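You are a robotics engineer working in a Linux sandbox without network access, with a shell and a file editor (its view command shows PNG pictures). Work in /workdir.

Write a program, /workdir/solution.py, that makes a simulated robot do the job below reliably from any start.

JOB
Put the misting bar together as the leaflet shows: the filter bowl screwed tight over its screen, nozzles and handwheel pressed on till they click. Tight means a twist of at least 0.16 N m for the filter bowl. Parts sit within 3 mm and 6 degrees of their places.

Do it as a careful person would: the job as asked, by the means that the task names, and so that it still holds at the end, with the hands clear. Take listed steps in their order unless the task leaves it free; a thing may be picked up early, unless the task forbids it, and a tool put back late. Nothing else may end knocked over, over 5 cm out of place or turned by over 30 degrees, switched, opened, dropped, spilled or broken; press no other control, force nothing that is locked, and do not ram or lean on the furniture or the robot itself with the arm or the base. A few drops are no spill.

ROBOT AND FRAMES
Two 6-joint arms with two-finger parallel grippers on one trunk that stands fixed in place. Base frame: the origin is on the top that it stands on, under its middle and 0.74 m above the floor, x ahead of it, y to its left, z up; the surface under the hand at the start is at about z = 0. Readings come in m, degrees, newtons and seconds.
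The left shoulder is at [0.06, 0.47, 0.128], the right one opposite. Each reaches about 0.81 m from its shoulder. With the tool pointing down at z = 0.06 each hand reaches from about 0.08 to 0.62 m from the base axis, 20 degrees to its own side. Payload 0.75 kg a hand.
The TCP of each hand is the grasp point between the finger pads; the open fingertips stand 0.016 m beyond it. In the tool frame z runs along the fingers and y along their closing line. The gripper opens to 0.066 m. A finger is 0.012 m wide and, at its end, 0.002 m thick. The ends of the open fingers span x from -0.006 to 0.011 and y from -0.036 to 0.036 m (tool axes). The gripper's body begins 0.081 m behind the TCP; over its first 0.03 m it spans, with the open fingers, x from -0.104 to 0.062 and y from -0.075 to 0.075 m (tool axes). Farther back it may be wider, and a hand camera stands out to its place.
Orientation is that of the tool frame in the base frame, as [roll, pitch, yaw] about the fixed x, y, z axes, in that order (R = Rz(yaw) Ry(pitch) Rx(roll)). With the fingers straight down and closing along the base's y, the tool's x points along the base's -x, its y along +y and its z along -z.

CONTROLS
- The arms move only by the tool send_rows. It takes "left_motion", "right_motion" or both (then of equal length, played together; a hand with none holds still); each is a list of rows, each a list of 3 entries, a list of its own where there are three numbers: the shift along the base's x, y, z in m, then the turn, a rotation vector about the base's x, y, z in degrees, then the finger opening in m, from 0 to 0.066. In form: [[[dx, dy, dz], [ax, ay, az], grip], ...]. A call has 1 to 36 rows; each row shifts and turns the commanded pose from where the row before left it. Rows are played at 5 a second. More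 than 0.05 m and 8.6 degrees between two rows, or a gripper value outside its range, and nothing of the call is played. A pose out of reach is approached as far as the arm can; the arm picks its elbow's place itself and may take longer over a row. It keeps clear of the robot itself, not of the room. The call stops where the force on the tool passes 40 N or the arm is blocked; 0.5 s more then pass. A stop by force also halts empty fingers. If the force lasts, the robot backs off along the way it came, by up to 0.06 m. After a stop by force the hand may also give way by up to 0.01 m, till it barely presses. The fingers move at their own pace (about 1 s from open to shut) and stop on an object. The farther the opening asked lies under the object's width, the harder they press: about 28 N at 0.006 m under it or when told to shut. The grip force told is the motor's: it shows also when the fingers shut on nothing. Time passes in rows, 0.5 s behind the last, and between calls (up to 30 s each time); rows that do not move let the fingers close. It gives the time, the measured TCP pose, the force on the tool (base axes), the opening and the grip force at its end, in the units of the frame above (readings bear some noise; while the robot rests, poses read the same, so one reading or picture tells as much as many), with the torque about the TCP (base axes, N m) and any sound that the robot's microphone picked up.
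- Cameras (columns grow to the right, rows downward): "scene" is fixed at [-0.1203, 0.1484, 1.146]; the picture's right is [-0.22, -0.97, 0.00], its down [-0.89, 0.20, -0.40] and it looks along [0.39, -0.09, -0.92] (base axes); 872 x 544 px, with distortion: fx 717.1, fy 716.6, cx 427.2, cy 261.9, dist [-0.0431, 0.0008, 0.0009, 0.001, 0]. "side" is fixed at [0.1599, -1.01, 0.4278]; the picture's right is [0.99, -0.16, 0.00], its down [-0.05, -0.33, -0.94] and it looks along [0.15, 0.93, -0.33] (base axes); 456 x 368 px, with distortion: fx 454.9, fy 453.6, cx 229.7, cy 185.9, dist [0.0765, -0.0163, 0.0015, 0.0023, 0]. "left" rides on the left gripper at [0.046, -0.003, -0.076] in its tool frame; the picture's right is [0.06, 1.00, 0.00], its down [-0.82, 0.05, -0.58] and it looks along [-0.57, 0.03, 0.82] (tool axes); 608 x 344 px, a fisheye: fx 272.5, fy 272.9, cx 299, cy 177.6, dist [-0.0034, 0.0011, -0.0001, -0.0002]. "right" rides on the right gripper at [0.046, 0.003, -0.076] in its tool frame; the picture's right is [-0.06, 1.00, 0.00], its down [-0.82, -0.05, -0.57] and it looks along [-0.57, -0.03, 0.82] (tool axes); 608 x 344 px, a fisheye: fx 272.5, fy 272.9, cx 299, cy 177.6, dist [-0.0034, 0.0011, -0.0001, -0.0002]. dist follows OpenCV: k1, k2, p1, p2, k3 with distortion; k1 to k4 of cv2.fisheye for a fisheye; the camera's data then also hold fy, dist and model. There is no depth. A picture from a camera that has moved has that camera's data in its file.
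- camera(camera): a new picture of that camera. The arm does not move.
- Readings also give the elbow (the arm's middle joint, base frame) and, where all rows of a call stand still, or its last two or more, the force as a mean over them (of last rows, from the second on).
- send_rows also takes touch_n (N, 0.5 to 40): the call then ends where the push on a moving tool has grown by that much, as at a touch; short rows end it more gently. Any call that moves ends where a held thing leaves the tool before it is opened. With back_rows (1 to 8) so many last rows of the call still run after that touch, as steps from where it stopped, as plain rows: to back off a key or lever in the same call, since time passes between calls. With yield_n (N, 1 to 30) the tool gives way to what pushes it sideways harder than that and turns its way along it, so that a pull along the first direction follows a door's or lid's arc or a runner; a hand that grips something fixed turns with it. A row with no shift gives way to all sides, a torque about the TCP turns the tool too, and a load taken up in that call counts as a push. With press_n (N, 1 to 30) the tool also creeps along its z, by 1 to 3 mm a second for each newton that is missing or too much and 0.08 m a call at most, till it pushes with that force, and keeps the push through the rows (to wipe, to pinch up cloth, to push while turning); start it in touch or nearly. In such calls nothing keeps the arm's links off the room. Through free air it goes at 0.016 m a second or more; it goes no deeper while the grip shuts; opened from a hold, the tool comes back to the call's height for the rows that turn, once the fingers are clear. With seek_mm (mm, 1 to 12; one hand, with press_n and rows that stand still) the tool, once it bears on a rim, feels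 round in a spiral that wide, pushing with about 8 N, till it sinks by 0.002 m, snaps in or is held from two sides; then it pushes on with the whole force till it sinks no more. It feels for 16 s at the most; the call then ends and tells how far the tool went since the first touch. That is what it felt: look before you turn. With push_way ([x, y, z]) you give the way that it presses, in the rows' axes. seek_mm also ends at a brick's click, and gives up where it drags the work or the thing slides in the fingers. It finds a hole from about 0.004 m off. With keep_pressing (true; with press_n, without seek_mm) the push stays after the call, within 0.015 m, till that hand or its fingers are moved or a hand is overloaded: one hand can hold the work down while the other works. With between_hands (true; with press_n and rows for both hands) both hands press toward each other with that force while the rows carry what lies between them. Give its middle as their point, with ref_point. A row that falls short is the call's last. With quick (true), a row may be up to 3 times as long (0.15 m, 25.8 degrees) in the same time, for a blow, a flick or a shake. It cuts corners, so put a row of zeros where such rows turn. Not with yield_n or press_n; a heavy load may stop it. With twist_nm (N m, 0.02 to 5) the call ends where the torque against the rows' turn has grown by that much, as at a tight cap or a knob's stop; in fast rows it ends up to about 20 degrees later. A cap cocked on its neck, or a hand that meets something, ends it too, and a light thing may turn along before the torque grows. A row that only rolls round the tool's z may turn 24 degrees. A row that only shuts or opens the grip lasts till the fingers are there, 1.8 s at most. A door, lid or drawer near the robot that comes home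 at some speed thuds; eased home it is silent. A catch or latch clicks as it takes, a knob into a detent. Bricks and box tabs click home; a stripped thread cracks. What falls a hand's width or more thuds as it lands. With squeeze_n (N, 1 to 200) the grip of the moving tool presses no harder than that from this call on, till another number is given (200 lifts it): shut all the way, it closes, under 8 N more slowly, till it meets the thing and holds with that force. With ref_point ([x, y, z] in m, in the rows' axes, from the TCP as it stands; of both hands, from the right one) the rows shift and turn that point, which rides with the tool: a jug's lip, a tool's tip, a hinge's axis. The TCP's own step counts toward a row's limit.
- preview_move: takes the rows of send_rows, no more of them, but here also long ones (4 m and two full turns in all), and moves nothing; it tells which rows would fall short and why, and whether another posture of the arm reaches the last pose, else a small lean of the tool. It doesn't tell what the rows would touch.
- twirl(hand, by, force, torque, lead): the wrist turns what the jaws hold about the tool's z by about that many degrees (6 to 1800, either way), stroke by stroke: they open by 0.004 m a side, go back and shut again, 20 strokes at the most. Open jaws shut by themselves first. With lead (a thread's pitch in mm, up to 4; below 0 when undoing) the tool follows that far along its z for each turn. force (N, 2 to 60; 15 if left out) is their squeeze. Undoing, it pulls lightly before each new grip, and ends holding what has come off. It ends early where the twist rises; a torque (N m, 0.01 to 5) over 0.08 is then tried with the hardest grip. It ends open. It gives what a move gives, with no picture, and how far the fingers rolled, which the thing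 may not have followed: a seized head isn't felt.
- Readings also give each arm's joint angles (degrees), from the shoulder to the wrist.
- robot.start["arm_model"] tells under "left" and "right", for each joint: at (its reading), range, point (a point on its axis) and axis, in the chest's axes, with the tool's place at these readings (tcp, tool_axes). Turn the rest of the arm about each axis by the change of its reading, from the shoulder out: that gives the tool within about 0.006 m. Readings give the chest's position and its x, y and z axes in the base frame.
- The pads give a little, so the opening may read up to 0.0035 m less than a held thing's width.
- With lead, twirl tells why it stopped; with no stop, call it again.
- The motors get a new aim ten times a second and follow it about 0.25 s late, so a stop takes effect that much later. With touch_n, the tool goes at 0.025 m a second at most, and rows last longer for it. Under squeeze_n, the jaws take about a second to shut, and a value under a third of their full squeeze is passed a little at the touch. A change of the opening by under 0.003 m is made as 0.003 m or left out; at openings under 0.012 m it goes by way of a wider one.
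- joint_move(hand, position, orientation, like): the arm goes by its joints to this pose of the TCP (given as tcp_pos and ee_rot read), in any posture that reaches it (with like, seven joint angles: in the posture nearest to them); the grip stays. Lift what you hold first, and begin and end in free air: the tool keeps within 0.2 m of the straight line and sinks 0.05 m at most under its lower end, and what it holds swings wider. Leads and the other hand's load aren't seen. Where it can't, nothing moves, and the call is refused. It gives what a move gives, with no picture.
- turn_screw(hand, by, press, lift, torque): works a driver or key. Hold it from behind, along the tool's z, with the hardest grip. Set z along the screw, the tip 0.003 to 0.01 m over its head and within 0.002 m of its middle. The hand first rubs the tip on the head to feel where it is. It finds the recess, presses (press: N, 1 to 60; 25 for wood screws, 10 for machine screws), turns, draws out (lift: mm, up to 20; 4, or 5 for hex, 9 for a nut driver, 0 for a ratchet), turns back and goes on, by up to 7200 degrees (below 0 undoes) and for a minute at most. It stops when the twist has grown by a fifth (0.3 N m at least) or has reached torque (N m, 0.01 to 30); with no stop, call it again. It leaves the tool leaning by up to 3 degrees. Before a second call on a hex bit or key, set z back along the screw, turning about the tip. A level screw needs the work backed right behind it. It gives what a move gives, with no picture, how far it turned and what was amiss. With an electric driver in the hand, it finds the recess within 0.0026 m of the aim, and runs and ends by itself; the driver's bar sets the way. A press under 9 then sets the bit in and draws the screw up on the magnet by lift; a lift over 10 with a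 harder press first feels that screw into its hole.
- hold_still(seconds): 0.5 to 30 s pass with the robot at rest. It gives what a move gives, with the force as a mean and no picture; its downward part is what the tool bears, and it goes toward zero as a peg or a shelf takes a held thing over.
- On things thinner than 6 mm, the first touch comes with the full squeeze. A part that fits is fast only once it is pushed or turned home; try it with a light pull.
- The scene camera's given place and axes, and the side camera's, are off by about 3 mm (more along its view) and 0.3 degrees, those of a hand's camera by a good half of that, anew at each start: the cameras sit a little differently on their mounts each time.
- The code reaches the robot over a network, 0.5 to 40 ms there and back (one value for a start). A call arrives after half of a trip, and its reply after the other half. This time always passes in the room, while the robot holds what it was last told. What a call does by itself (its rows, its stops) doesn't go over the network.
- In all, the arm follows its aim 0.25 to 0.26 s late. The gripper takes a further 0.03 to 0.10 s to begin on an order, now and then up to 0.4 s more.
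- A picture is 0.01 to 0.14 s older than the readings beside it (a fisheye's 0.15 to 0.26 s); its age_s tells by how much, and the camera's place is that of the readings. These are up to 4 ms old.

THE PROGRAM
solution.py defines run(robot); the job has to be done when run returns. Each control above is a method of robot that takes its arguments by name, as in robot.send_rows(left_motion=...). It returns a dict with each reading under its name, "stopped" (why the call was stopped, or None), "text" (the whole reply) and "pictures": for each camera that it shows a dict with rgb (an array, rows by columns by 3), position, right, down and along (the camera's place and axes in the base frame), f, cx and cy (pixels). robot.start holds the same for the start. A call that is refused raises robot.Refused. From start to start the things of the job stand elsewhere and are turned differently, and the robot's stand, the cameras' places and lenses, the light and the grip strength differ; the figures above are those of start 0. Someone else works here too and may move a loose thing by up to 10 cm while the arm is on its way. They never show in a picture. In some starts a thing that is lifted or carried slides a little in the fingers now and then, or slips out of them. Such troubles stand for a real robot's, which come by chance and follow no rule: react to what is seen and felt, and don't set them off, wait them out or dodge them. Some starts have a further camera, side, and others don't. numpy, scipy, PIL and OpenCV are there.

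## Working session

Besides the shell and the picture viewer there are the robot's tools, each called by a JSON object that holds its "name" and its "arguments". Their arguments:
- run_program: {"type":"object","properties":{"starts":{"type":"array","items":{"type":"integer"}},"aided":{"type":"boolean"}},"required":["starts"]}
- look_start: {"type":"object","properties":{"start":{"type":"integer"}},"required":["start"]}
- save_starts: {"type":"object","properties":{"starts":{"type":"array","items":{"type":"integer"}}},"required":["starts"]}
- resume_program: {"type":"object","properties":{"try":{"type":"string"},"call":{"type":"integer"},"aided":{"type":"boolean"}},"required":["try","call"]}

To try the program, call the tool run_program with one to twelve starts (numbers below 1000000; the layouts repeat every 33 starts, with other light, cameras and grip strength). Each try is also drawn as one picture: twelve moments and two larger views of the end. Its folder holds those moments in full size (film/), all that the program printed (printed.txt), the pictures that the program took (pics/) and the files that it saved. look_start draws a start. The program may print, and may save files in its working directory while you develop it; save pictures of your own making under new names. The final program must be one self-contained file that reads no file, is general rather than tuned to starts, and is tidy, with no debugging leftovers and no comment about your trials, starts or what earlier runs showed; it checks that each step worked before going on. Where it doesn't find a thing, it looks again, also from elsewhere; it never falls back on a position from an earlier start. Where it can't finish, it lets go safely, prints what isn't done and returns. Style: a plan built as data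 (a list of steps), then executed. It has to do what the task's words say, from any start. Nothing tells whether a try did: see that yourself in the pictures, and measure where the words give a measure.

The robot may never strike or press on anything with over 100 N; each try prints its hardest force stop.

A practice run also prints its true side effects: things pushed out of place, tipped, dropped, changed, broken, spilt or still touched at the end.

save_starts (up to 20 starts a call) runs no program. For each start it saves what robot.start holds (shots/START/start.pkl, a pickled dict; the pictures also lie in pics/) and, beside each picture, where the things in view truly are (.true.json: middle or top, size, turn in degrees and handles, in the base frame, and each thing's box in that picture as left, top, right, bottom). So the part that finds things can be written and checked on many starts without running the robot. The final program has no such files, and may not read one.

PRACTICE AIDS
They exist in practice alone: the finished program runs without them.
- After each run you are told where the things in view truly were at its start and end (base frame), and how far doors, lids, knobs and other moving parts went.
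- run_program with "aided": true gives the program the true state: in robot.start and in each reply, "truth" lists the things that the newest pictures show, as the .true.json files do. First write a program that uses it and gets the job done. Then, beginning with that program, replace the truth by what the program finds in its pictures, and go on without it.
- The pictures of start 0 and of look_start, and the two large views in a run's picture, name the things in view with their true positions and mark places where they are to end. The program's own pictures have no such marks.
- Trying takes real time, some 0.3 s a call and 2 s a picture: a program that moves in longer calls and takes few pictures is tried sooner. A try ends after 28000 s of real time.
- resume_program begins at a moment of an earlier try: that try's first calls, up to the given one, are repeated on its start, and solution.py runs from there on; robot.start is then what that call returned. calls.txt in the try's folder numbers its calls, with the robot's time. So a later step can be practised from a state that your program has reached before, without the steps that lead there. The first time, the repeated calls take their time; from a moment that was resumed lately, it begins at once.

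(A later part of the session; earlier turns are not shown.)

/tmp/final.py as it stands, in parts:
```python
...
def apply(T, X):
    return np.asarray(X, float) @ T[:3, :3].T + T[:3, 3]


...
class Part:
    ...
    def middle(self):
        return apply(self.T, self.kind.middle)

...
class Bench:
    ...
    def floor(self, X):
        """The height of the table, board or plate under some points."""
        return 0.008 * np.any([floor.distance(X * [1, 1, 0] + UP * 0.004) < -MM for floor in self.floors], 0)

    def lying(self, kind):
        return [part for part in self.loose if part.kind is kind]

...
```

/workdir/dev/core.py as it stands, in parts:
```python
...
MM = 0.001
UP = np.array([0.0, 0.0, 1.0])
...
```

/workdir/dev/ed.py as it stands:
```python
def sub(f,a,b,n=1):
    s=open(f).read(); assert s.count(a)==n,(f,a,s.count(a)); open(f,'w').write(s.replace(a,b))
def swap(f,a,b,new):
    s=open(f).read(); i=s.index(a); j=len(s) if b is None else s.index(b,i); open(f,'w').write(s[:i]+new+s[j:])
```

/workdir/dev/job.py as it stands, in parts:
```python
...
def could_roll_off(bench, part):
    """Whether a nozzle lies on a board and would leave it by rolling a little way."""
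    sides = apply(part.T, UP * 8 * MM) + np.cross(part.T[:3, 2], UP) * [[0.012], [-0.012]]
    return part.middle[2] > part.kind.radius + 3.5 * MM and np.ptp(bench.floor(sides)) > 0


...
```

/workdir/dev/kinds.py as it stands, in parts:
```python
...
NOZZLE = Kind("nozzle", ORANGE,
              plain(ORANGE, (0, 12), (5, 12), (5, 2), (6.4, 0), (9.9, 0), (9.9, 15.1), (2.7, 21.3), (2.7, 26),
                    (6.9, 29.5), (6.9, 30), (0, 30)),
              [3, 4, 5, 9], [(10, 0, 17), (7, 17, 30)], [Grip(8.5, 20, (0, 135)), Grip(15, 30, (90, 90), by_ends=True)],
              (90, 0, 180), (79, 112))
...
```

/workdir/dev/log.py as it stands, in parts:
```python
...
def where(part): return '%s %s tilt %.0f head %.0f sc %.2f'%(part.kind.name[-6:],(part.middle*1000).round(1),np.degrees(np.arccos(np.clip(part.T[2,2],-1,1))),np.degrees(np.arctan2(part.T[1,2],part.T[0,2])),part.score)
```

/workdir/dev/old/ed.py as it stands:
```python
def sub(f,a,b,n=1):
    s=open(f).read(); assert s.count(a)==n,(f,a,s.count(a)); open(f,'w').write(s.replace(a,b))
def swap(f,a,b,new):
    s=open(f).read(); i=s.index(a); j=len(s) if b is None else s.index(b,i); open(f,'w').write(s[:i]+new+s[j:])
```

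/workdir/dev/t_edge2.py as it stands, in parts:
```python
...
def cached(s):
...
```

```bash
cd /workdir/runs; awk '$1>=545 && $1<=680' 036_start173/out.txt | grep -v "^ *[0-9]*       \(nozzle\)" | cut -c1-150; echo; awk '$1>=255 && $1<=470' 036_start195/out.txt | grep -v "^ *[0-9]*       \(riser\|nozzle\)"| cut -c1-150
```

```text
 557     pre riser [ 431.3 -288.6   53. ] tilt 0 head 162 sc 0.88 0.69 [-1.59 -0.08  0.09] #52
 562     at grasp miss [ 0.84 -0.04  0.12] F [ 0.65 -0.14  1.14] open 30.0 0.1
 563     shut miss [ 0.57 -0.31 -0.73] F [0.44 0.19 1.31] open 10.5 32.7
 563     ref False 0.45 [-1.35 -4.54  0.21  2.2  -0.18 -6.11] #53
 567 TROUBLE the fingers did not get round the riser as they should 
 567 STEP push riser 2 into its socket 1 (real 993 s)
 573     pipe scene 0.79 291 [-0.07 -0.    0.01  0.33  0.    0.31] #54
 573   stock scene #55
 573       riser [ 433.  -290.7   53. ] tilt 0 head 12 sc 0.70
 573       riser [ 431.6 -342.6   53. ] tilt 0 head -14 sc 0.69
 573       riser [ 433.1 -241.9   53. ] tilt 0 head -142 sc 0.65
 591     standing 0.8 1.0
 591   stock right #56
 591       riser [ 432.5 -340.8   53. ] tilt 0 head 70 sc 0.88
 591       riser [ 433.8 -288.2   52.9] tilt 0 head 13 sc 0.85
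 591   grasp riser [ 432.5 -340.8   53. ] tilt 0 head 70 sc 0.88 right 0.36 slant -0 29.6
 608     pre riser [ 430.7 -340.7   53.1] tilt 0 head 154 sc 0.88 0.62 [-1.71  0.09  0.04] #57
 615     at grasp miss [-0.93 -0.15  0.05] F [ 0.42 -0.07  0.75] open 29.5 0.1
 617     shut miss [-1.28 -0.33 -1.26] F [ 0.52 -0.07  1.94] open 10.5 33.0
 617     ref False 0.43 [ 1.83 -1.01  0.05 -0.42 -0.54 -5.95] #58
 621 TROUBLE the fingers did not get round the riser as they should 
 621 STEP push riser 2 into its socket 2 (real 1093 s)
 627     pipe scene 0.79 291 [-0.04 -0.    0.01  0.18 -0.02  0.2 ] #59
 627   stock scene #60
 627       riser [ 431.6 -343.    53. ] tilt 0 head -8 sc 0.68
 627       riser [ 432.9 -290.2   53. ] tilt 0 head 13 sc 0.68
 627       riser [ 433.2 -241.8   53. ] tilt 0 head -141 sc 0.65
 645     standing 0.84 1.0
 645   stock right #61
 645       riser [ 433.3 -236.8   53.1] tilt 0 head 109 sc 0.92
 645       riser [ 432.3 -342.    52.9] tilt 0 head -107 sc 0.88
 645       riser [ 433.1 -289.2   53. ] tilt 0 head 71 sc 0.83
 645   grasp riser [ 433.3 -236.8   53.1] tilt 0 head 109 sc 0.92 right 0.31 slant -0 29.6
 658     pre riser [ 431.9 -236.8   53.1] tilt 1 head 158 sc 0.92 0.71 [-1.45 -0.02  0.01] #62
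 663     at grasp miss [ 0.39  0.02 -0.1 ] F [ 0.52 -0.03  0.84] open 29.5 0.0
 665     shut miss [ 0.59 -0.31 -0.51] F [0.51 0.44 0.76] open 10.5 33.0
 665     ref True 0.31 [ 0.09  0.95 -0.01 -0.12  0.23 -0.59] #63
 667   seating right 0.38
 673     held 208 0.57 0.61 [12.93  7.99  0.23]  #64
 673     pipe right 0.55 139 [ 0.14  0.    0.03 -0.08 -0.2  -0.63] #65
 675     lined up miss [ 0.6  -0.04 -0.32] F [0.32 0.08 0.96] open 10.5 33.5
 677       push 0 h 19.64 side [0.63 0.15] [ 0.1 -0.6  2.6] open 10.5
 678       push 0 h 18.47 side [0.32 0.56] [-0.7 -0.6  4.6] open 10.5
 679       push 0 h 18.5 side [0.4  0.62] [-0.1 -0.5 10. ] open 10.5
 680       push 7.0 h 18.46 side [0.39 0.72] [-0.6 -2.1 10.9] open 10.5

 256     pipe left 0.63 436 [-0.02 -0.03  0.08 -0.01  0.07  0.22] #26
 256     seat the filter screen 0.73 [-0.58  0.39 -0.   -0.55 -0.34  5.9 ] #27
 261     pipe left 0.64 352 [-0.01 -0.02  0.09  0.31  0.19  0.06] #28
 261     seat the filter screen 0.75 [-0.92  0.98 -0.   -0.14 -0.04  2.34] #29
 261 STEP put the bowl over the screen 0 (real 676 s)
 267     standing 0.56 1.0
 267   stock left #30
 267       r bowl [393.3 320.   39.1] tilt 0 head 162 sc 0.75
 267   grasp r bowl [393.3 320.   39.1] tilt 0 head 162 sc 0.75 left 0.4 slant 0 59.0
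 273     pre r bowl [393.2 319.7  39.8] tilt 1 head 165 sc 0.75 0.64 [-0.06 -0.34  0.71] #31
 278     at grasp miss [ 0.86 -0.65  0.39] F [0.37 0.07 1.16] open 59.5 0.1
 280     shut miss [ 0.63 -0.7  -0.42] F [-0.02 -0.08  1.31] open 41.1 16.4
 280     ref True 0.58 [-0.1  -0.15 -0.01  0.09 -0.05 -0.38] #32
 282   seating left 0.34
 291     held 443 0.34 0.66 [-11.62   4.87   3.28] SLID #33
 291     pipe left 0.73 129 [ 0.06 -0.01 -0.09  0.15 -0.05 -0.08] #34
 291 TROUBLE the way leaves the arm's reach 
 291 STEP put the bowl over the screen 1 (real 717 s)
 299     pipe scene 0.78 275 [-0.02  0.    0.04 -0.19 -0.05 -0.45] #35
 299   stock scene #36
 299   seating left 0.48
 323     held 443 0.46 0.58 [-12.04   3.83   6.33]  #37
 323     pipe left 0.73 78 [-0.2   0.02 -0.01  0.44 -1.09  0.07] #38
 336     lined up miss [ 0.09  0.78 -1.2 ] F [ 0.17 -0.26  1.37] open 40.8 15.8
 337       push 0 h 10.68 side [-0.34 -0.77] [-0.1 -1.3  7.2] open 40.8
 339       push 0.0 h 10.59 side [-0.51 -0.86] [ 0.  -0.9  6.3] open 40.8
 343     held 443 0.42 0.58 [-16.87   3.25   4.62] SLID #39
 343     pipe left 0.7 78 [-0.16  0.07 -0.16 -0.17 -0.45 -0.02] #40
 345     held 443 0.51 0.57 [-15.45   2.42   4.89]  #41
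 345     pipe left 0.67 110 [-0.07  0.02 -0.06  0.24 -0.19 -0.31] #42
 354     lined up miss [ 0.36  0.37 -1.39] F [0.14 0.17 0.76] open 40.8 15.3
 355       push 0 h 9.1 side [ 0.45 -0.02] [-0.1  1.4  3.7] open 40.8
 357       push 0 h 8.49 side [-0.49 -1.18] [ 0.9 -0.8  7.1] open 40.8
 359     lift 3 miss [-0.42  0.1   0.25] F [ 0.25  0.17 -1.75] open 40.8 15.7
 360     lift 6 miss [-0.51  0.36 -0.36] F [ 0.36 -0.54 -1.48] open 40.8 15.6
 361     lift 9 miss [-1.24  0.92 -1.76] F [ 0.7  -0.05 -1.48] open 40.8 14.9
 362     lift 12 miss [-0.77  0.35 -1.31] F [ 0.41  0.15 -1.72] open 40.8 15.3
 365     held 443 0.13 0.52 [-14.36   1.76  -1.63] SLID #43
 365     pipe left 0.67 102 [-0.09  0.05 -0.11 -0.19 -0.14 -0.11] #44
 367     held 443 0.51 0.51 [-14.3    1.17   1.47]  #45
 367     pipe left 0.72 105 [-0.1   0.02  0.05  0.28 -0.08  0.08] #46
 380     lined up miss [ 1.7  -0.01  2.78] F [ 0.94  2.6  13.65] open 40.8 15.5
 381       push 0 h 13.4 side [ 2.76 -1.94] [ 1.2  1.3 12.7] open 41.1
 382       push 0 h 13.4 side [ 2.76 -2.03] [ 1.1  0.9 13.5] open 41.1
 386   set down r bowl [160.   60.   31.3] tilt 0 head 0 sc 1.00
 388     far left 2 True [ 0.72 -0.63 -8.33]
 398     held 443 0.25 0.61 [-14.72  -1.5    7.39] SLID #47
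 406 TROUBLE the filter bowl does not go onto its seat 
 406 STEP put the bowl over the screen 2 (real 933 s)
 412     pipe scene 0.77 274 [-0.03  0.12  0.38 -3.39 -0.78 -0.15] #48
 412   stock scene #49
 412       r bowl [160.   60.   31.3] tilt 0 head 0 sc 0.60
 433     pipe left 0.64 341 [-0.06  0.02  0.14 -2.46 -0.33 -0.41] #50
 433     seat the filter bowl 0.13 [ 0.33  0.93 -0.01  0.28 -0.05  6.21] #51
 433     seat the filter bowl 0.12 [ 0.77  0.61  0.    0.06 -0.23  6.85] #52
 438     pipe left 0.67 514 [ 0.02 -0.16  0.21 -0.71 -0.1   0.59] #53
 438     seat the filter bowl 0.14 [-1.24 -0.24 -0.   -0.03  0.26  7.81] #54
 438     seat the filter bowl 0.14 [-0.74 -0.37  0.   -0.1   0.01  8.63] #55
 445     pipe left 0.64 371 [-0.07  0.03 -0.04  0.21 -0.08  0.07] #56
 445     seat the filter bowl 0.16 [-1.02  0.93 -0.    0.24  0.29  6.98] #57
 445     seat the filter bowl 0.16 [-1.06  0.51 -0.   -0.03  0.28  7.65] #58
 449     standing 0.51 1.0
 449   stock left #59
 449       r bowl [160.6  58.7  30.9] tilt 0 head 57 sc 0.70
 449   grasp r bowl [160.6  58.7  30.9] tilt 0 head 57 sc 0.70 left 0.4 slant -0 59.0
 461     pre r bowl [160.4  59.8  32.4] tilt 0 head 45 sc 0.70 0.54 [-0.25  1.05  1.48] #60
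 466     at grasp miss [-1.2  -0.06  0.65] F [ 0.05 -0.37  1.09] open 58.8 0.1
 468     shut miss [-1.31  0.23 -0.37] F [-0.09  0.18  1.59] open 40.5 17.5
 468     ref True 0.63 [ 0.01 -1.41  0.01  0.03 -0.17  0.17] #61
 470   seating left 0.47
```

```bash
cd /workdir/dev && cat t_v.py | head -30; python3 t_v.py 1 036_start173#53,58,63 2>&1 | tail -3
```

```text
from show import *
ims=[]
crop=int(sys.argv[1])
for a in sys.argv[2:]:
    r,ii=a.split('#'); L=logof(r[:3]+'_start'+r[4:])
    for i in map(int,ii.split(',')):
        im=draw(L[i],2.5 if crop else 1.28 if L[i]['name']!='scene' else .89,crop=crop); cv2.putText(im,'%s#%d %s'%(r,i,L[i]['tag']),(4,18),0,.6,(0,255,255),2); ims.append(im)
sheet(ims,min(len(ims),1560//(2*crop) if crop else 2))
    def logof(r): return pickle.load(open(sorted(glob.glob('/workdir/runs/%s*'%r))[0]+'/log.pkl','rb'))
                                          ~~~~~~~~~~~~~~~~~~~~~~~~~~~~~~~~~~~~~~~~^^^
IndexError: list index out of range
```

```bash
cd /workdir/dev && python3 t_v.py 0 036_173#52,53,58,63 2>&1 | tail -3
```

```text
(no output)
```

View /workdir/dev/a.png

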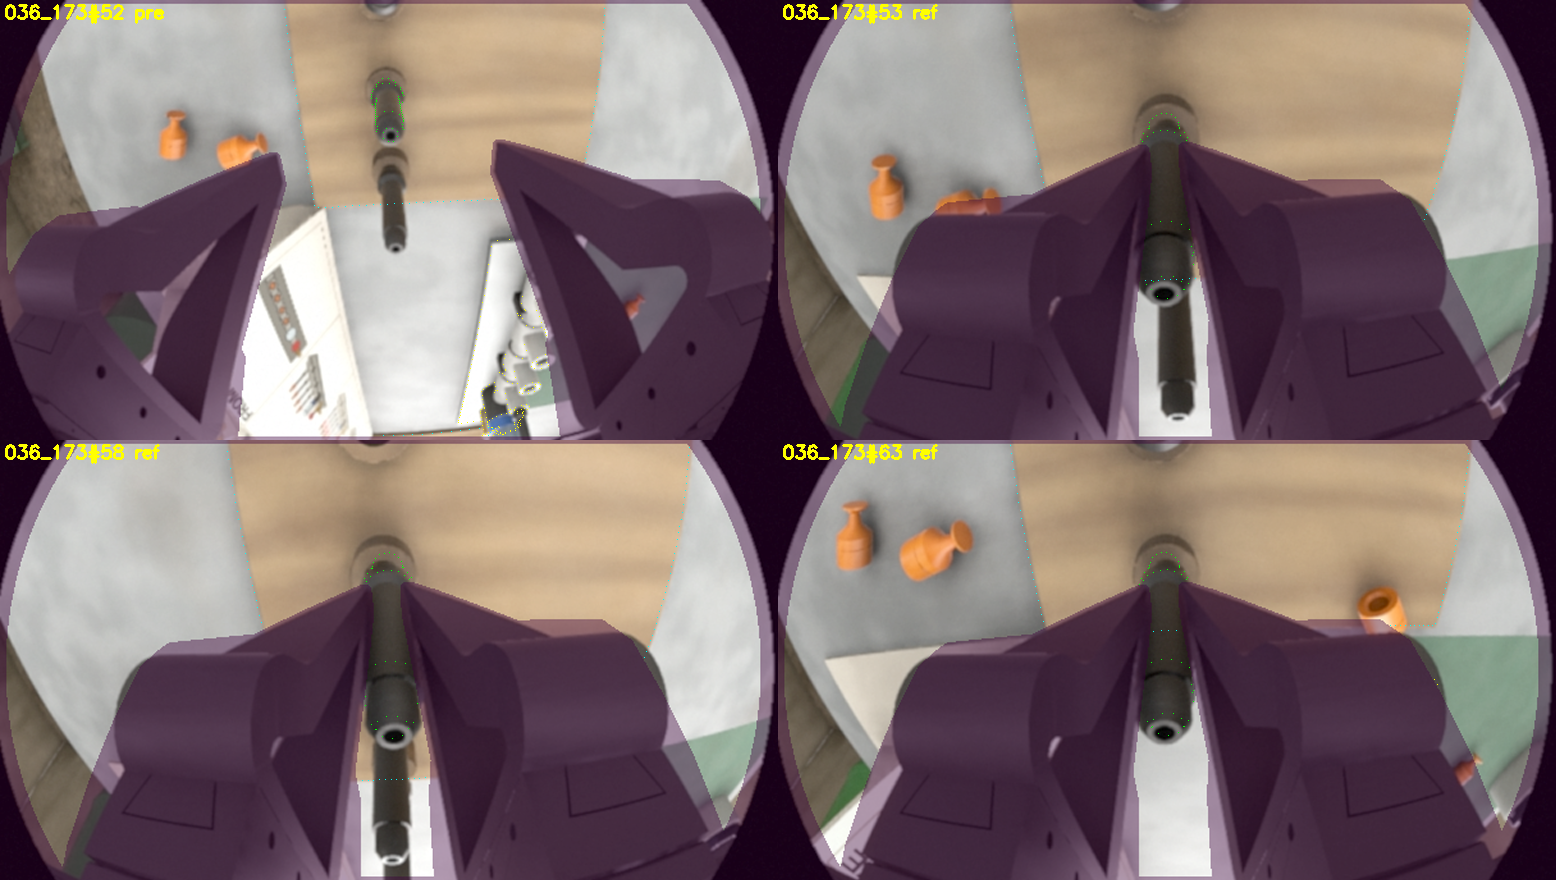

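```bash
cd /workdir/dev && python3 - <<'E'
from ed import *
sub('job.py','''    sides = apply(part.T, UP * 8 * MM) + np.cross(part.T[:3, 2], UP) * [[0.012], [-0.012]]
    return part.middle[2] > part.kind.radius + 3.5 * MM and np.ptp(bench.floor(sides)) > 0
''','''    way = apply(part.T, UP * 8 * MM) + np.cross(part.T[:3, 2], UP) * [[-0.012], [0], [0.012]]
    return part.middle[2] > part.kind.radius + 3.5 * MM and np.ptp(bench.floor(way)) > 0
''')
E
python3 - <<'E'
from t_edge2 import *
for s in (1,2,4,5,9,15,16,18,19,22,23,24,25,30,31):
    b=cached(s)
    print(s,[(where(p)[7:45], b.floor(apply(p.T, UP * 8 * MM) + np.cross(p.T[:3, 2], UP) * [[-0.012], [0], [0.012]])*1000) for p in b.lying(NOZZLE) if could_roll_off(b,p)])
E
awk '$1>=985 && $1<=1150' ../runs/036_start195/out.txt | grep -v "^ *[0-9]*       \(riser\|nozzle\)\|pipe "| cut -c1-130
```

```text
1 [('[ 248.4 -273.6   17.1] tilt 108 head -', array([8., 8., 0.]))]
2 [('[ 447.5 -334.7   19.3] tilt 89 head -7', array([0., 8., 8.]))]
4 []
5 [('[ 344.5 -418.2   17.2] tilt 96 head -1', array([0., 8., 8.]))]
9 [('[ 252.1 -199.3   18.3] tilt 75 head -5', array([0., 8., 0.]))]
15 []
16 [('[ 414.9 -422.3   17.1] tilt 104 head -', array([0., 8., 8.]))]
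18 []
19 []
22 [('[ 255.2 -323.1   17.8] tilt 91 head 86', array([0., 8., 8.]))]
23 [('[ 244.  -424.4   14.8] tilt 87 head -4', array([8., 8., 0.]))]
24 [('[ 244.9 -239.3   18.5] tilt 74 head 77', array([0., 8., 8.]))]
25 []
30 [('[ 479.3 -287.7   18.2] tilt 87 head -7', array([0., 8., 8.]))]
31 [('[ 256.5 -211.3   17.4] tilt 88 head -1', array([0., 8., 8.]))]
 985     shut miss [-0.45 -0.22  0.29] F [ 1.51 -0.27  3.34] open 19.0 26.4
 985     ref True 0.44 [ 0.01  2.84  0.03 -0.58 -0.01  0.22] #109
 987   seating right 0.99
 997     held 222 0.57 0.64 [-1.51 -0.75  0.95]  #110
1010     lined up miss [ 0.88 -1.86  1.02] F [ 1.15 -0.94  9.19] open 19.0 26.6
1011       push 0 h 10.42 side [ 3.29 -2.9 ] [ 2.2 -1.9  7.5] open 19.0
1012       push 0 h 8.9 side [ 3.68 -3.38] [ 1.8 -1.6  8.6] open 18.7
1014     far right 2 True [ 6.59 -5.19 -8.33]
1014       push 7.0 h -2.53 side [ 6.78 -5.13] [ 1.4 -1.2  1.8] open 18.7
1015     far right 2 True [ 7.42 -6.99 -9.7 ]
1015       push 7.0 h -15.35 side [ 7.62 -6.97] [ 1.9 -1.5  2.8] open 18.7
1016     far right 2 True [ 7.24 -7.12 -5.08]
1016     held 222 0.08 0.34 [16.9  -3.06 -2.87] LOST #113
1018     far right 2 True [ 6.84 -7.5  -7.77]
1018     lift 3 miss [ 6.93 -7.45 -7.82] F [ 3.28 -1.4  -1.21] open 18.7 26.6
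1019     far right 2 True [ 6.61 -7.15 -8.19]
1019     lift 6 miss [ 6.67 -7.1  -8.23] F [ 2.86 -2.07 -1.97] open 18.7 27.2
1021     far right 2 True [ 6.78 -6.86 -8.39]
1021     lift 9 miss [ 6.83 -6.79 -8.41] F [ 2.77 -1.78 -2.37] open 18.7 27.3
1022     far right 2 True [ 6.16 -7.09 -8.98]
1022     lift 12 miss [ 6.22 -7.01 -9.01] F [ 2.71 -1.55 -2.18] open 18.7 27.0
1022     seat riser 2 0.28 [ 2.46 -0.67  0.   -0.35 -0.31  0.82] #114
1022     seat riser 2 0.3 [ 2.17 -1.18 -0.    0.01 -0.75  5.19] #115
1024     far right 2 True [  7.83  -7.37 -11.96]
1025     far right 2 True [  7.22  -7.73 -13.05]
1030     seat nozzle 2 0.01 [-0.23 -0.03  0.   -0.01  0.1  -0.69] #117
1030     seat nozzle 2 0.01 [ 0.35 -0.05  0.   -0.02 -0.23 11.63] #118
1037     seat nozzle 2 0.02 [-0.15  0.16 -0.    0.18  0.27  0.07] #120
1037     seat nozzle 2 0.02 [ 0.13  0.1  -0.    0.07 -0.01  5.27] #121
1042     seat nozzle 2 0.08 [ 1.69  0.47 -0.    0.25 -0.77 -2.03] #124
1042     seat nozzle 2 0.03 [-0.37  0.19  0.    0.07  0.17  4.08] #125
1050     seat nozzle 2 0.04 [-0.11 -0.15 -0.   -0.24 -0.01  4.1 ] #127
1050     seat nozzle 2 0.04 [ 0.23  0.04 -0.   -0.19 -0.18  4.53] #128
1063       push 0 h 7.27 side [ 0.36 -0.65] [0.  0.9 0.9] open 0.0
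1064       push 0 h 3.48 side [0.71 0.13] [1.  0.6 1. ] open 0.0
1065       push 0 h 0.05 side [0.68 0.1 ] [0.5 0.6 1.3] open 0.0
1066       push 0 h -4.02 side [ 0.58 -0.2 ] [0.3 0.4 0.3] open 0.0
1068       push 0 h -7.45 side [ 0.28 -0.31] [-0.3  1.   1.5] open 0.0
1073     seat nozzle 2 0.03 [ 0.02  0.11 -0.    0.09  0.14  0.92] #131
1073     seat nozzle 2 0.02 [-0.01 -0.02 -0.    0.01  0.03  7.41] #132
1078     seat nozzle 2 0.02 [-0.18  0.2  -0.    0.18  0.25 -0.23] #134
1078     seat nozzle 2 0.02 [ 0.09  0.08 -0.    0.06 -0.02  5.46] #135
1083     seat nozzle 2 0.07 [ 1.48  0.7  -0.    0.37 -0.72 -4.86] #138
1083     seat nozzle 2 0.02 [ 0.25  0.18  0.    0.13 -0.11  5.47] #139
1090     seat nozzle 2 0.04 [-0.13 -0.13 -0.   -0.43 -0.08  4.25] #141
1090     seat nozzle 2 0.04 [ 0.22  0.02 -0.   -0.34 -0.23  4.67] #142
1090 TROUBLE nozzle 2 is not home on its seat 
1090 STEP press nozzle 2 on 1 (real 1992 s)
1096   stock scene #144
1108     seat nozzle 2 0.02 [-0.26  0.3  -0.    0.2   0.23 -0.97] #146
1108     seat nozzle 2 0.02 [0.05 0.15 0.   0.11 0.1  5.51] #147
1112     seat nozzle 2 0.07 [ 1.26  0.52 -0.    0.34 -0.66 -3.72] #149
1112     seat nozzle 2 0.04 [-0.56  0.29 -0.    0.08  0.35  4.49] #150
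1120     seat nozzle 2 0.03 [-0.13 -0.06 -0.   -0.07  0.07  3.71] #152
1120     seat nozzle 2 0.03 [ 0.13  0.23  0.    0.07 -0.09  4.23] #153
1120     seat riser 2 0.81 [ 2.39 -1.45 -0.    0.32  0.02  0.54] #155
1127     standing 0.84 -0.02
1127   stock right #156
1127   grasp nozzle [400.6 -48.7   9.8] tilt 91 head -116 sc 0.89 right 2.03 slant -90 38.0
1132     pre nozzle [400.4 -48.5  10.2] tilt 90 head -116 sc 0.89 0.85 [-0.18  0.17  0.45] #157
1138     at grasp miss [-0.04  0.17 -0.39] F [0.32 0.09 0.82] open 38.1 0.0
1139     shut miss [-0.32  0.06 -1.9 ] F [0.34 0.37 1.05] open 19.0 27.1
1139     ref True 0.8 [ 0.01  0.43 -0.11  0.14  0.07 -0.53] #158
1141   seating right 2.0
```

```bash
cd /workdir/dev && awk '$1>=955 && $1<=1012' ../runs/036_start195/out.txt | cut -c1-150; python3 t_v.py 0 036_195#108,109,110,112,113,114 2>&1 | tail -3
```

```text
 957     pipe right 0.67 504 [0.02 0.07 0.24 0.09 0.1  0.12] #105
 957     seat nozzle 1 0.63 [ 0.02 -0.04  0.   -0.15  0.42 -0.04] #106
 957 STEP press nozzle 2 on 0 (real 1780 s)
 969     standing 0.84 -0.0
 969   stock right #107
 969       nozzle [ 479.3 -291.4   19. ] tilt 90 head -77 sc 0.90
 969   grasp nozzle [ 479.3 -291.4   19. ] tilt 90 head -77 sc 0.90 right 1.96 slant -45 38.0
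 979     pre nozzle [ 480.  -294.1   16.7] tilt 73 head -75 sc 0.90 0.63 [ 0.66 -2.69 -2.26] #108
 984     at grasp miss [-0.59 -0.91 -0.22] F [ 0.47 -0.22  0.77] open 37.7 0.1
 985     shut miss [-0.45 -0.22  0.29] F [ 1.51 -0.27  3.34] open 19.0 26.4
 985     ref True 0.44 [ 0.01  2.84  0.03 -0.58 -0.01  0.22] #109
 987   seating right 0.99
 997     held 222 0.57 0.64 [-1.51 -0.75  0.95]  #110
 997     pipe right 0.44 210 [-0.11  0.03  0.46 -0.57 -0.23 -0.05] #111
 997     pipe right 0.45 207 [-0.03  0.03  0.33  0.22  0.19  0.08] #112
1010     lined up miss [ 0.88 -1.86  1.02] F [ 1.15 -0.94  9.19] open 19.0 26.6
1011       push 0 h 10.42 side [ 3.29 -2.9 ] [ 2.2 -1.9  7.5] open 19.0
1012       push 0 h 8.9 side [ 3.68 -3.38] [ 1.8 -1.6  8.6] open 18.7
```

View /workdir/dev/a.png

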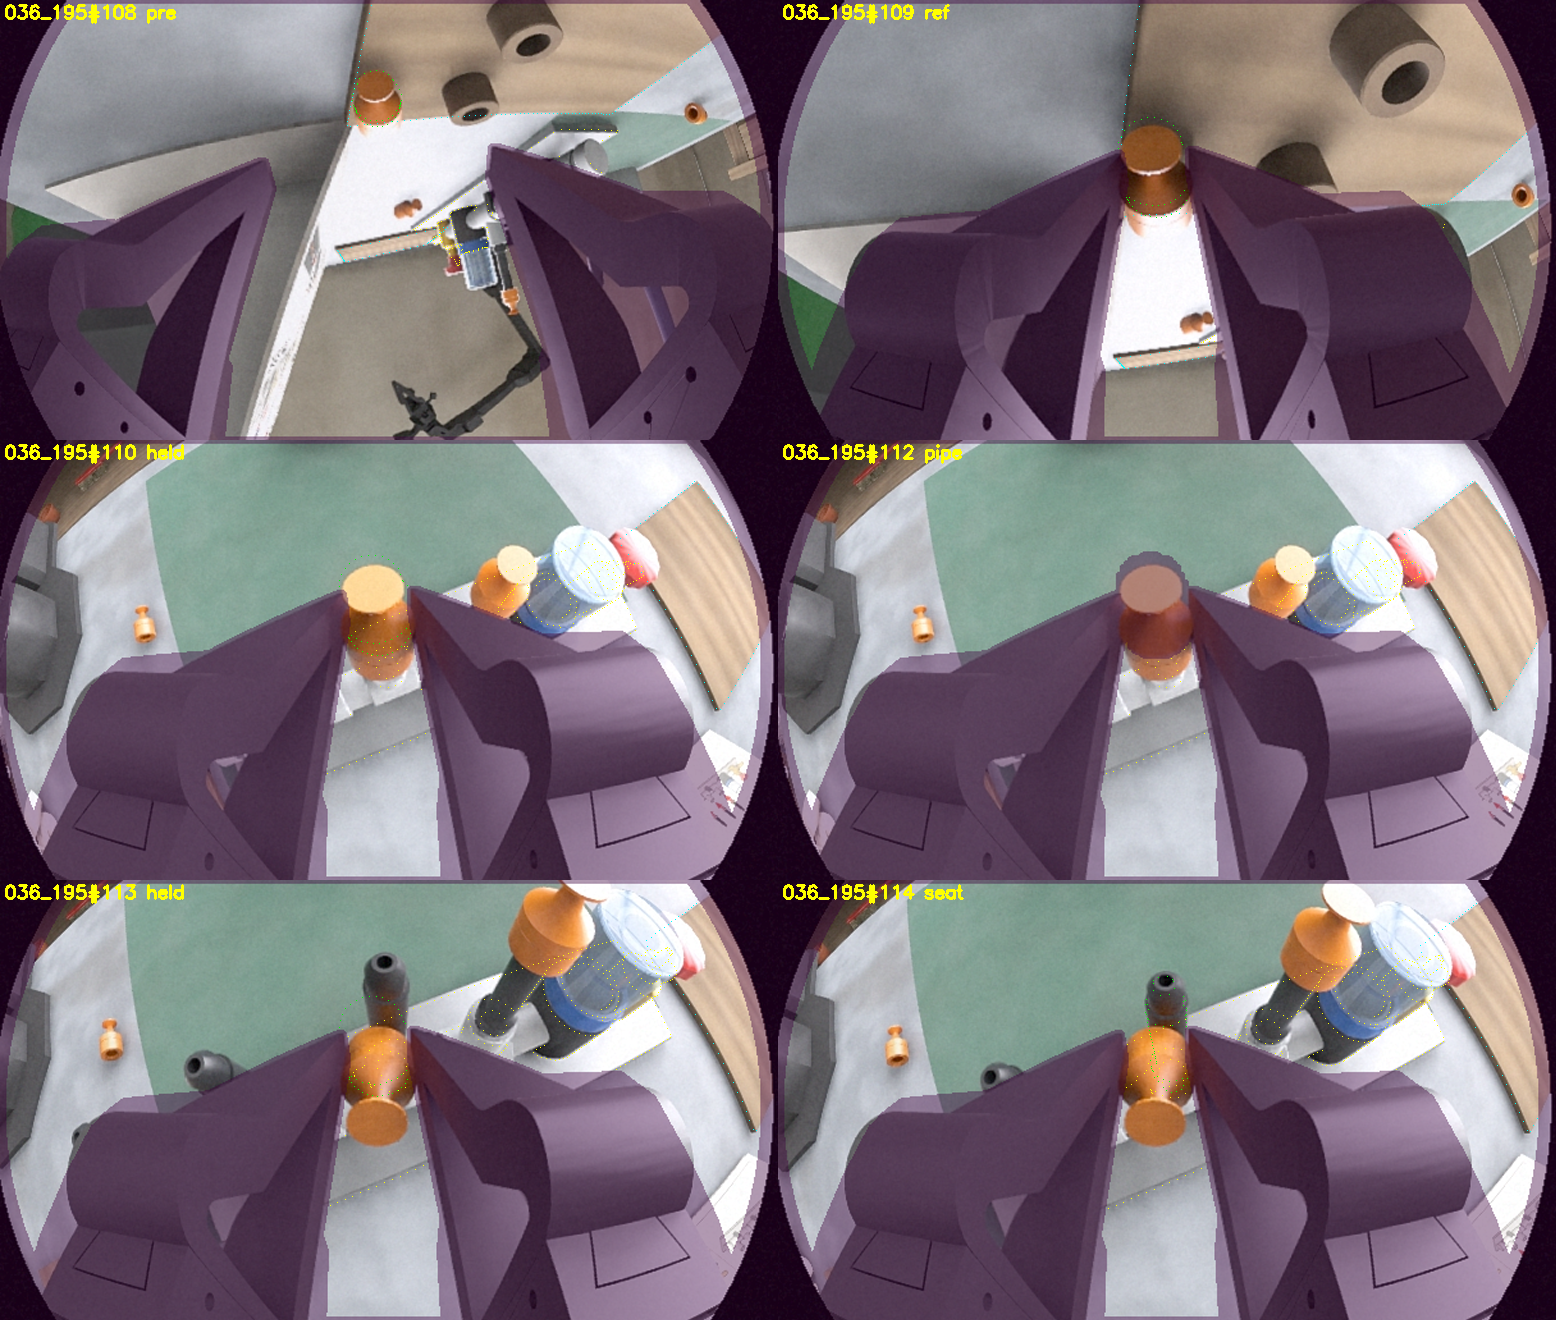

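```bash
cd /workdir/dev; cat show.py t_ref4.py marks.py; sed -n '/^def refine/,$p' track.py; grep -n "def doubt" -A12 see.py; grep -n "def follow" -A10 see.py; ls ../runs/*/log.pkl | cut -d/ -f3 | cut -c1-3 | uniq -c
```

```text
from job import *
import sys,glob
K={k.name:k for k in KINDS}
def unlog(d):
    p=dict(d['pic']); p['rgb']=cv2.imdecode(p['rgb'],1); v=prepare(View(p),d['grey']); v.name=d["name"]; v.area=TOP; v.free=cv2.imdecode(d['free'],0).astype('float32'); return v
def logof(r): return pickle.load(open(sorted(glob.glob('/workdir/runs/%s*'%r))[0]+'/log.pkl','rb'))
def draw(d,s=1.3,things=None,crop=None):
    v=unlog(d); im=(255*(v.rgb[:,:,::-1]/255.)**.75); im[v.free==0]=im[v.free==0]*.6+np.array([60,0,60])*.4
    im=cv2.resize(im.astype('uint8'),None,fx=s,fy=s,interpolation=cv2.INTER_CUBIC); B=inv(d['cam']); things=d['things'] if things is None else things
    L=[(K[n].solids,T,(0,255,0)) for n,T in things]+[(BOARD.solids,T,(255,255,0)) for T in d['boards']]+([(PIPE,d['pipe'],(0,255,255))] if d['pipe'] is not None else [])
    for S,T,c in L:
        try: e=Outline(v,S,B@T,pitch=4)
        except Exception: continue
        for u,w in (v.project(apply(B@T,e.P))+.5)*s-.5: cv2.circle(im,(int(round(u)),int(round(w))),1 if s>2 else 0,c,-1)
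    if crop:
        u,w=(v.project(apply(B@things[0][1],K[things[0][0]].middle))*s).astype(int); im=np.pad(im,((900,900),(900,900),(0,0)))[w+900-crop:w+900+crop,u+900-crop:u+900+crop].copy()
    return im
def sheet(ims,n,name='/workdir/dev/a.png'):
    h,w=max(i.shape[0] for i in ims),max(i.shape[1] for i in ims); ims=[np.pad(i,((0,h-i.shape[0]),(0,w-i.shape[1]),(0,0))) for i in ims]
    while len(ims)%n: ims.append(ims[0]*0)
    cv2.imwrite(name,np.vstack([np.hstack(ims[k:k+n]) for k in range(0,len(ims),n)]))
if __name__=='__main__':
    L=logof(sys.argv[1]); crop=int(sys.argv[3]) if len(sys.argv)>3 else None; ims=[]
    for i in map(int,sys.argv[2].split(',')):
        im=draw(L[i],2.5 if crop else 1.28 if L[i]['name']!='scene' else .89,crop=crop); cv2.putText(im,'%d %s'%(i,L[i]['tag']),(4,18),0,.6,(0,255,255),2); ims.append(im)
    sheet(ims,min(len(ims),1560//(2*crop) if crop else 2))
from show import *
out=[]
for f in sorted(glob.glob('/workdir/runs/%s_*'%sys.argv[1])):
    L=pickle.load(open(f+'/log.pkl','rb')); name=f.split('/')[-1]
    for i,d in enumerate(L):
        if d['tag']!='ref': continue
        v=unlog(d); kind=K[d['things'][0][0]]; T=d['things'][0][1]; seen=inv(d['cam'])@T; PT=d['mount']@seen; back=inv(PT)
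        how=dict(up=T[2,:3],others=fingers(d['opening'][d['name']],back))
        cov = doubt_about(apply(back, PAD), [0.5, 1.5, 1], np.array([0.7, 0.3, 0.7]) * MM, back[:3, :3])
        a=refine(v,kind.solids,seen,seen,cov,(3,2,2,2),**how)
        if a.score<0.5:
            cov = doubt_about(apply(back, PAD), [1, 5, 3], np.array([3, 0.5, 3]) * MM, back[:3, :3])
            b=locate(v,kind.solids,seen,cov,**how)
            print(name,i,kind.name,'%.2f -> %.2f'%(a.score,b.score),mm(gap(pose(p=PAD), d['mount'] @ b.T @ back @ pose(p=PAD))),flush=True)
            out.append((name,i,d['cam']@b.T))
pickle.dump(out,open('r4_%s.pkl'%sys.argv[1],'wb'))
from see import *


def thin_edges(view):
    """The picture's edges, one pixel wide, and the direction across each pixel's strongest change of colour."""
    gx, gy = slopes(view, 0.8)
    channel = (gx * gx + gy * gy).argmax(2)[..., None]
    gx, gy = (np.take_along_axis(g, channel, 2)[..., 0] for g in (gx, gy))
    return cv2.Canny(np.int16(gx * 1000), np.int16(gy * 1000), 60, 120, L2gradient=True) > 0, np.arctan2(gy, gx)


def pivoted(slides):
    """Poses in the tool's frame that turn about the pads' middle and shift along them; a row is (turn, x, z)."""
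    T = np.tile(np.eye(4), (len(slides), 1, 1))
    T[:, :3, :3] = spin([0, 1, 0], slides[:, 0])
    T[:, :3, 3] = PAD - T[:, :3, :3] @ PAD + np.insert(slides[:, 1:], 1, 0, axis=1)
    return T


class Marks:
    """The edges of a held part, at the pose T in the hand, as they showed right after the grasp. Later pictures tell
    by them whether it has slid between the pads."""

    SPREAD = np.array([np.radians(10), 4 * MM, 4 * MM])

    def __init__(self, view, mount, kind, T):
        self.mount, self.T, self.slide = mount, T, np.zeros((1, 3))
        seen = inv(mount) @ T
        eye = inv(seen)[:3, 3]
        P, D = kind.solids[0].edges(eye, 0.3 * MM)
        visible = kind.solids[0].hit(eye, unit(P - eye))[0] > np.linalg.norm(P - eye, axis=1) - MM
        X, ahead = apply(seen, P[visible]), apply(seen, (P + D * 1e-4)[visible])
        uv = view.project(X)
        along = unit(view.project(ahead) - uv)
        edges, across = thin_edges(view)
        pixels, across = np.argwhere(edges)[:, ::-1], across[edges]
        askew = np.abs(np.c_[np.cos(across), np.sin(across)] @ along.T)
        apart = np.linalg.norm(pixels[:, None] - uv, axis=2) + 5 * askew
        near = apart.min(1) < 4.5
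        depth = np.linalg.norm(X[apart[near].argmin(1)], axis=1, keepdims=True)
        self.points = apply(mount, view.rays(pixels[near]) * depth)
        self.bins = np.round(across[near] / np.pi * 8).astype(int) % 8
        self.weights = 0.3 + np.abs(np.sin(across[near]))

    def follow(self, view):
        """The part's pose as a picture shows it, or None if the marks are neither where they were nor elsewhere."""
        if len(self.points) < 40:
            return self.T
        edges, across = thin_edges(view)
        maps = [cv2.distanceTransform(np.uint8(~edges | (np.abs(np.sin(across - k * np.pi / 8)) > 0.4)), cv2.DIST_L2, 5)
                for k in range(8)]
        maps = np.vstack(np.pad(maps, ((0, 0), (1, 1), (1, 1)), constant_values=99))

        def agreement(Z, blur, skip=1):
            T = inv(self.mount) @ pivoted(Z * self.SPREAD)
            uv = view.project(np.einsum("nij,kj->nki", T[:, :3, :3], self.points[::skip]) + T[:, None, :3, 3])
            uv = np.clip(uv + 1, 0, [view.w + 1, view.h + 1]) + np.outer(self.bins[::skip], [0, view.h + 2])
            fits = np.exp(-0.5 * (sample(maps, uv) / blur) ** 2)
            return fits @ self.weights[::skip] / self.weights[::skip].sum() - 0.008 * (Z ** 2).sum(1)

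        rng, skip = np.random.default_rng(0), 1 + len(self.points) // 120
        Z = rng.standard_normal((6000, 3)) * 1.2
        for blur, step in ((4, 0.25), (3, 0.15), (2, 0.08), (1.5, 0.05), (1.2, 0.03), (1.2, 0.015)):
            best = Z[np.argsort(-agreement(Z, blur, skip))[:40]]
            strides = best[rng.integers(40, size=800)] - best[rng.integers(40, size=800)]
            Z = np.vstack([best, np.repeat(best, 20, 0) + 0.4 * strides + rng.standard_normal((800, 3)) * step])
        still, scores = agreement(self.slide, 1.2)[0], agreement(Z, 1.2)
        self.told = (len(self.points), still, scores.max(), Z[scores.argmax()] * self.SPREAD * [57.3, 1e3, 1e3])  #dbg
        if scores.max() > max(still + 0.15, 0.42):
            self.slide = Z[[scores.argmax()]]
        elif still < 0.25:
            return None
        return pivoted(self.slide * self.SPREAD)[0] @ self.T
def refine(view, solids, T, prior, cov, reaches=(5, 3, 2, 2), **how):
    stiff = np.linalg.inv(cov)
    for k, reach in enumerate(reaches):
        if k in (0, 2):
            edges = Outline(view, solids, T, **how)
            if len(edges.P) < 12:
                return Fit(T)
        uv, J = edges.pixels(T)
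        off, plain = edges.measure(uv, reach)
        A = np.einsum("ni,nij->nj", edges.normal, J)
        trust = plain * np.minimum(edges.size * 2, 1) * min(1, 80 / len(off)) / 0.5 ** 2
        v = np.zeros(6)
        for width in (reach * 0.6, reach * 0.4, reach * 0.3):
            w = trust / (1 + ((off - A @ v) / width) ** 2) ** 2
            info, pull = A.T @ (A * w[:, None]), A.T @ (w * off)
            v = np.linalg.solve(info + stiff, pull - stiff @ gap(prior, T))
        T = T @ nudge(v)
    agree = plain * np.exp(-0.5 * (off - A @ v) ** 2)
    return Fit(T, info, pull - info @ v, agree @ edges.size / edges.size.sum(), len(off))


def locate(view, solids, prior, cov, tries=3, draws=2500, **how):
    """The best fit of the solids near the prior pose, whose doubt is cov."""
    edges = Outline(view, solids, prior, pitch=6.0, **how)
    if len(edges.P) < 12:
        return Fit(prior)
    uv, J = edges.pixels(prior)
    J = J.reshape(-1, 6) @ np.linalg.cholesky(cov)
    spread = np.sqrt((J ** 2).sum() / len(uv))
    rng = np.random.default_rng(0)
    starts = [np.zeros(6)]
    if spread > 2.5:
        def rate(Z, blur):
            return edges.support(uv + (Z @ J.T).reshape(len(Z), -1, 2), blur) - 0.003 * (Z ** 2).sum(1)

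        blurs = [b for b in (6, 3, 1.5) if b < spread * 0.7]
        Z = rng.standard_normal((draws, 6)) * 1.3
        order, starts = np.argsort(-rate(Z, blurs[0])), []
        moved = J.T @ J / len(uv)
        for z in Z[order[:300]]:
            if len(starts) < tries and all((z - s) @ moved @ (z - s) > (2.5 * blurs[0]) ** 2 for s in starts):
                starts.append(z)
        for blur in np.repeat(blurs, 2):
            wobble = np.linalg.cholesky(np.linalg.inv(moved * 3 / blur ** 2 + np.eye(6) * 2))
            for i, z in enumerate(starts):
                Z = z + rng.standard_normal((150, 6)) @ wobble.T
                starts[i] = Z[np.argsort(-rate(Z, blur))[:6]].mean(0)
    fits = [refine(view, solids, prior @ nudge(np.linalg.cholesky(cov) @ z), prior, cov, **how) for z in starts]
    stiff = np.linalg.inv(cov)
    return max(fits, key=lambda f: f.score - 0.003 * gap(prior, f.T) @ stiff @ gap(prior, f.T))


def doubt_about(centre, angle, shift, axes=np.eye(3)):
    """Covariance of a pose that may be turned (degrees) about a point and shifted (m), along some axes; the point and
    the axes are given in its own frame."""
    G = block_diag(axes, axes)
    G[3:, :3] = np.cross(np.eye(3), centre) @ axes
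    return G @ np.diag(np.r_[np.radians(angle) * np.ones(3), shift * np.ones(3)] ** 2) @ G.T
191:    def doubt(self, sort, T, shift=0.003, swing=8.0):
192-        """The covariance of a resting thing's pose: wide where the floor under it is uneven."""
193-        if not isinstance(sort, Kind):
194-            return doubt_about(sort.middle, [0.01, 0.01, swing / 2], [2 * shift, 2 * shift, 1e-5])
195-        uneven, lying = self.uneven(sort, apply(T, sort.middle)), abs(T[2, 2]) < 0.9
196-        tilt, rise = (9, 0.004) if uneven and not cup_round(sort, T) else (0.5 + 2 * lying, 0.0007)
197-        return doubt_about(sort.middle, [tilt, tilt, swing if lying else 0.01], [shift, shift, rise], T[:3, :3].T)
198-
199-    def follow(self, sort, T, cov, others=None, **how):
200-        """Fit a thing's edges near a pose: the score and the pose."""
201-        others = cup_round(sort, T) if others is None else others
202-        fit = locate(self.view, sort.solids, inv(self.C) @ T, cov, up=T[2, :3], others=others, **how)
203-        return fit.score, self.C @ fit.T
199:    def follow(self, sort, T, cov, others=None, **how):
200-        """Fit a thing's edges near a pose: the score and the pose."""
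201-        others = cup_round(sort, T) if others is None else others
202-        fit = locate(self.view, sort.solids, inv(self.C) @ T, cov, up=T[2, :3], others=others, **how)
203-        return fit.score, self.C @ fit.T
204-
205-    def examine(self, sorts, seed, cell):
206-        """The sort and pose that best explain the colour round a point of the table."""
207-        sight, trials = (seed - self.eye) / (seed - self.eye)[2], []
208-        for sort in sorts:
209-            top = min(max(apply(T, sort.middle)[2] for T in sort.rests) + sort.reach, 0.7 * self.eye[2])
      1 003
      6 004
      1 005
      1 012
      1 013
      1 014
      1 015
      1 016
      1 017
      1 020
      1 021
      3 022
      5 024
      2 026
      2 028
      5 029
      4 032
     12 036
```

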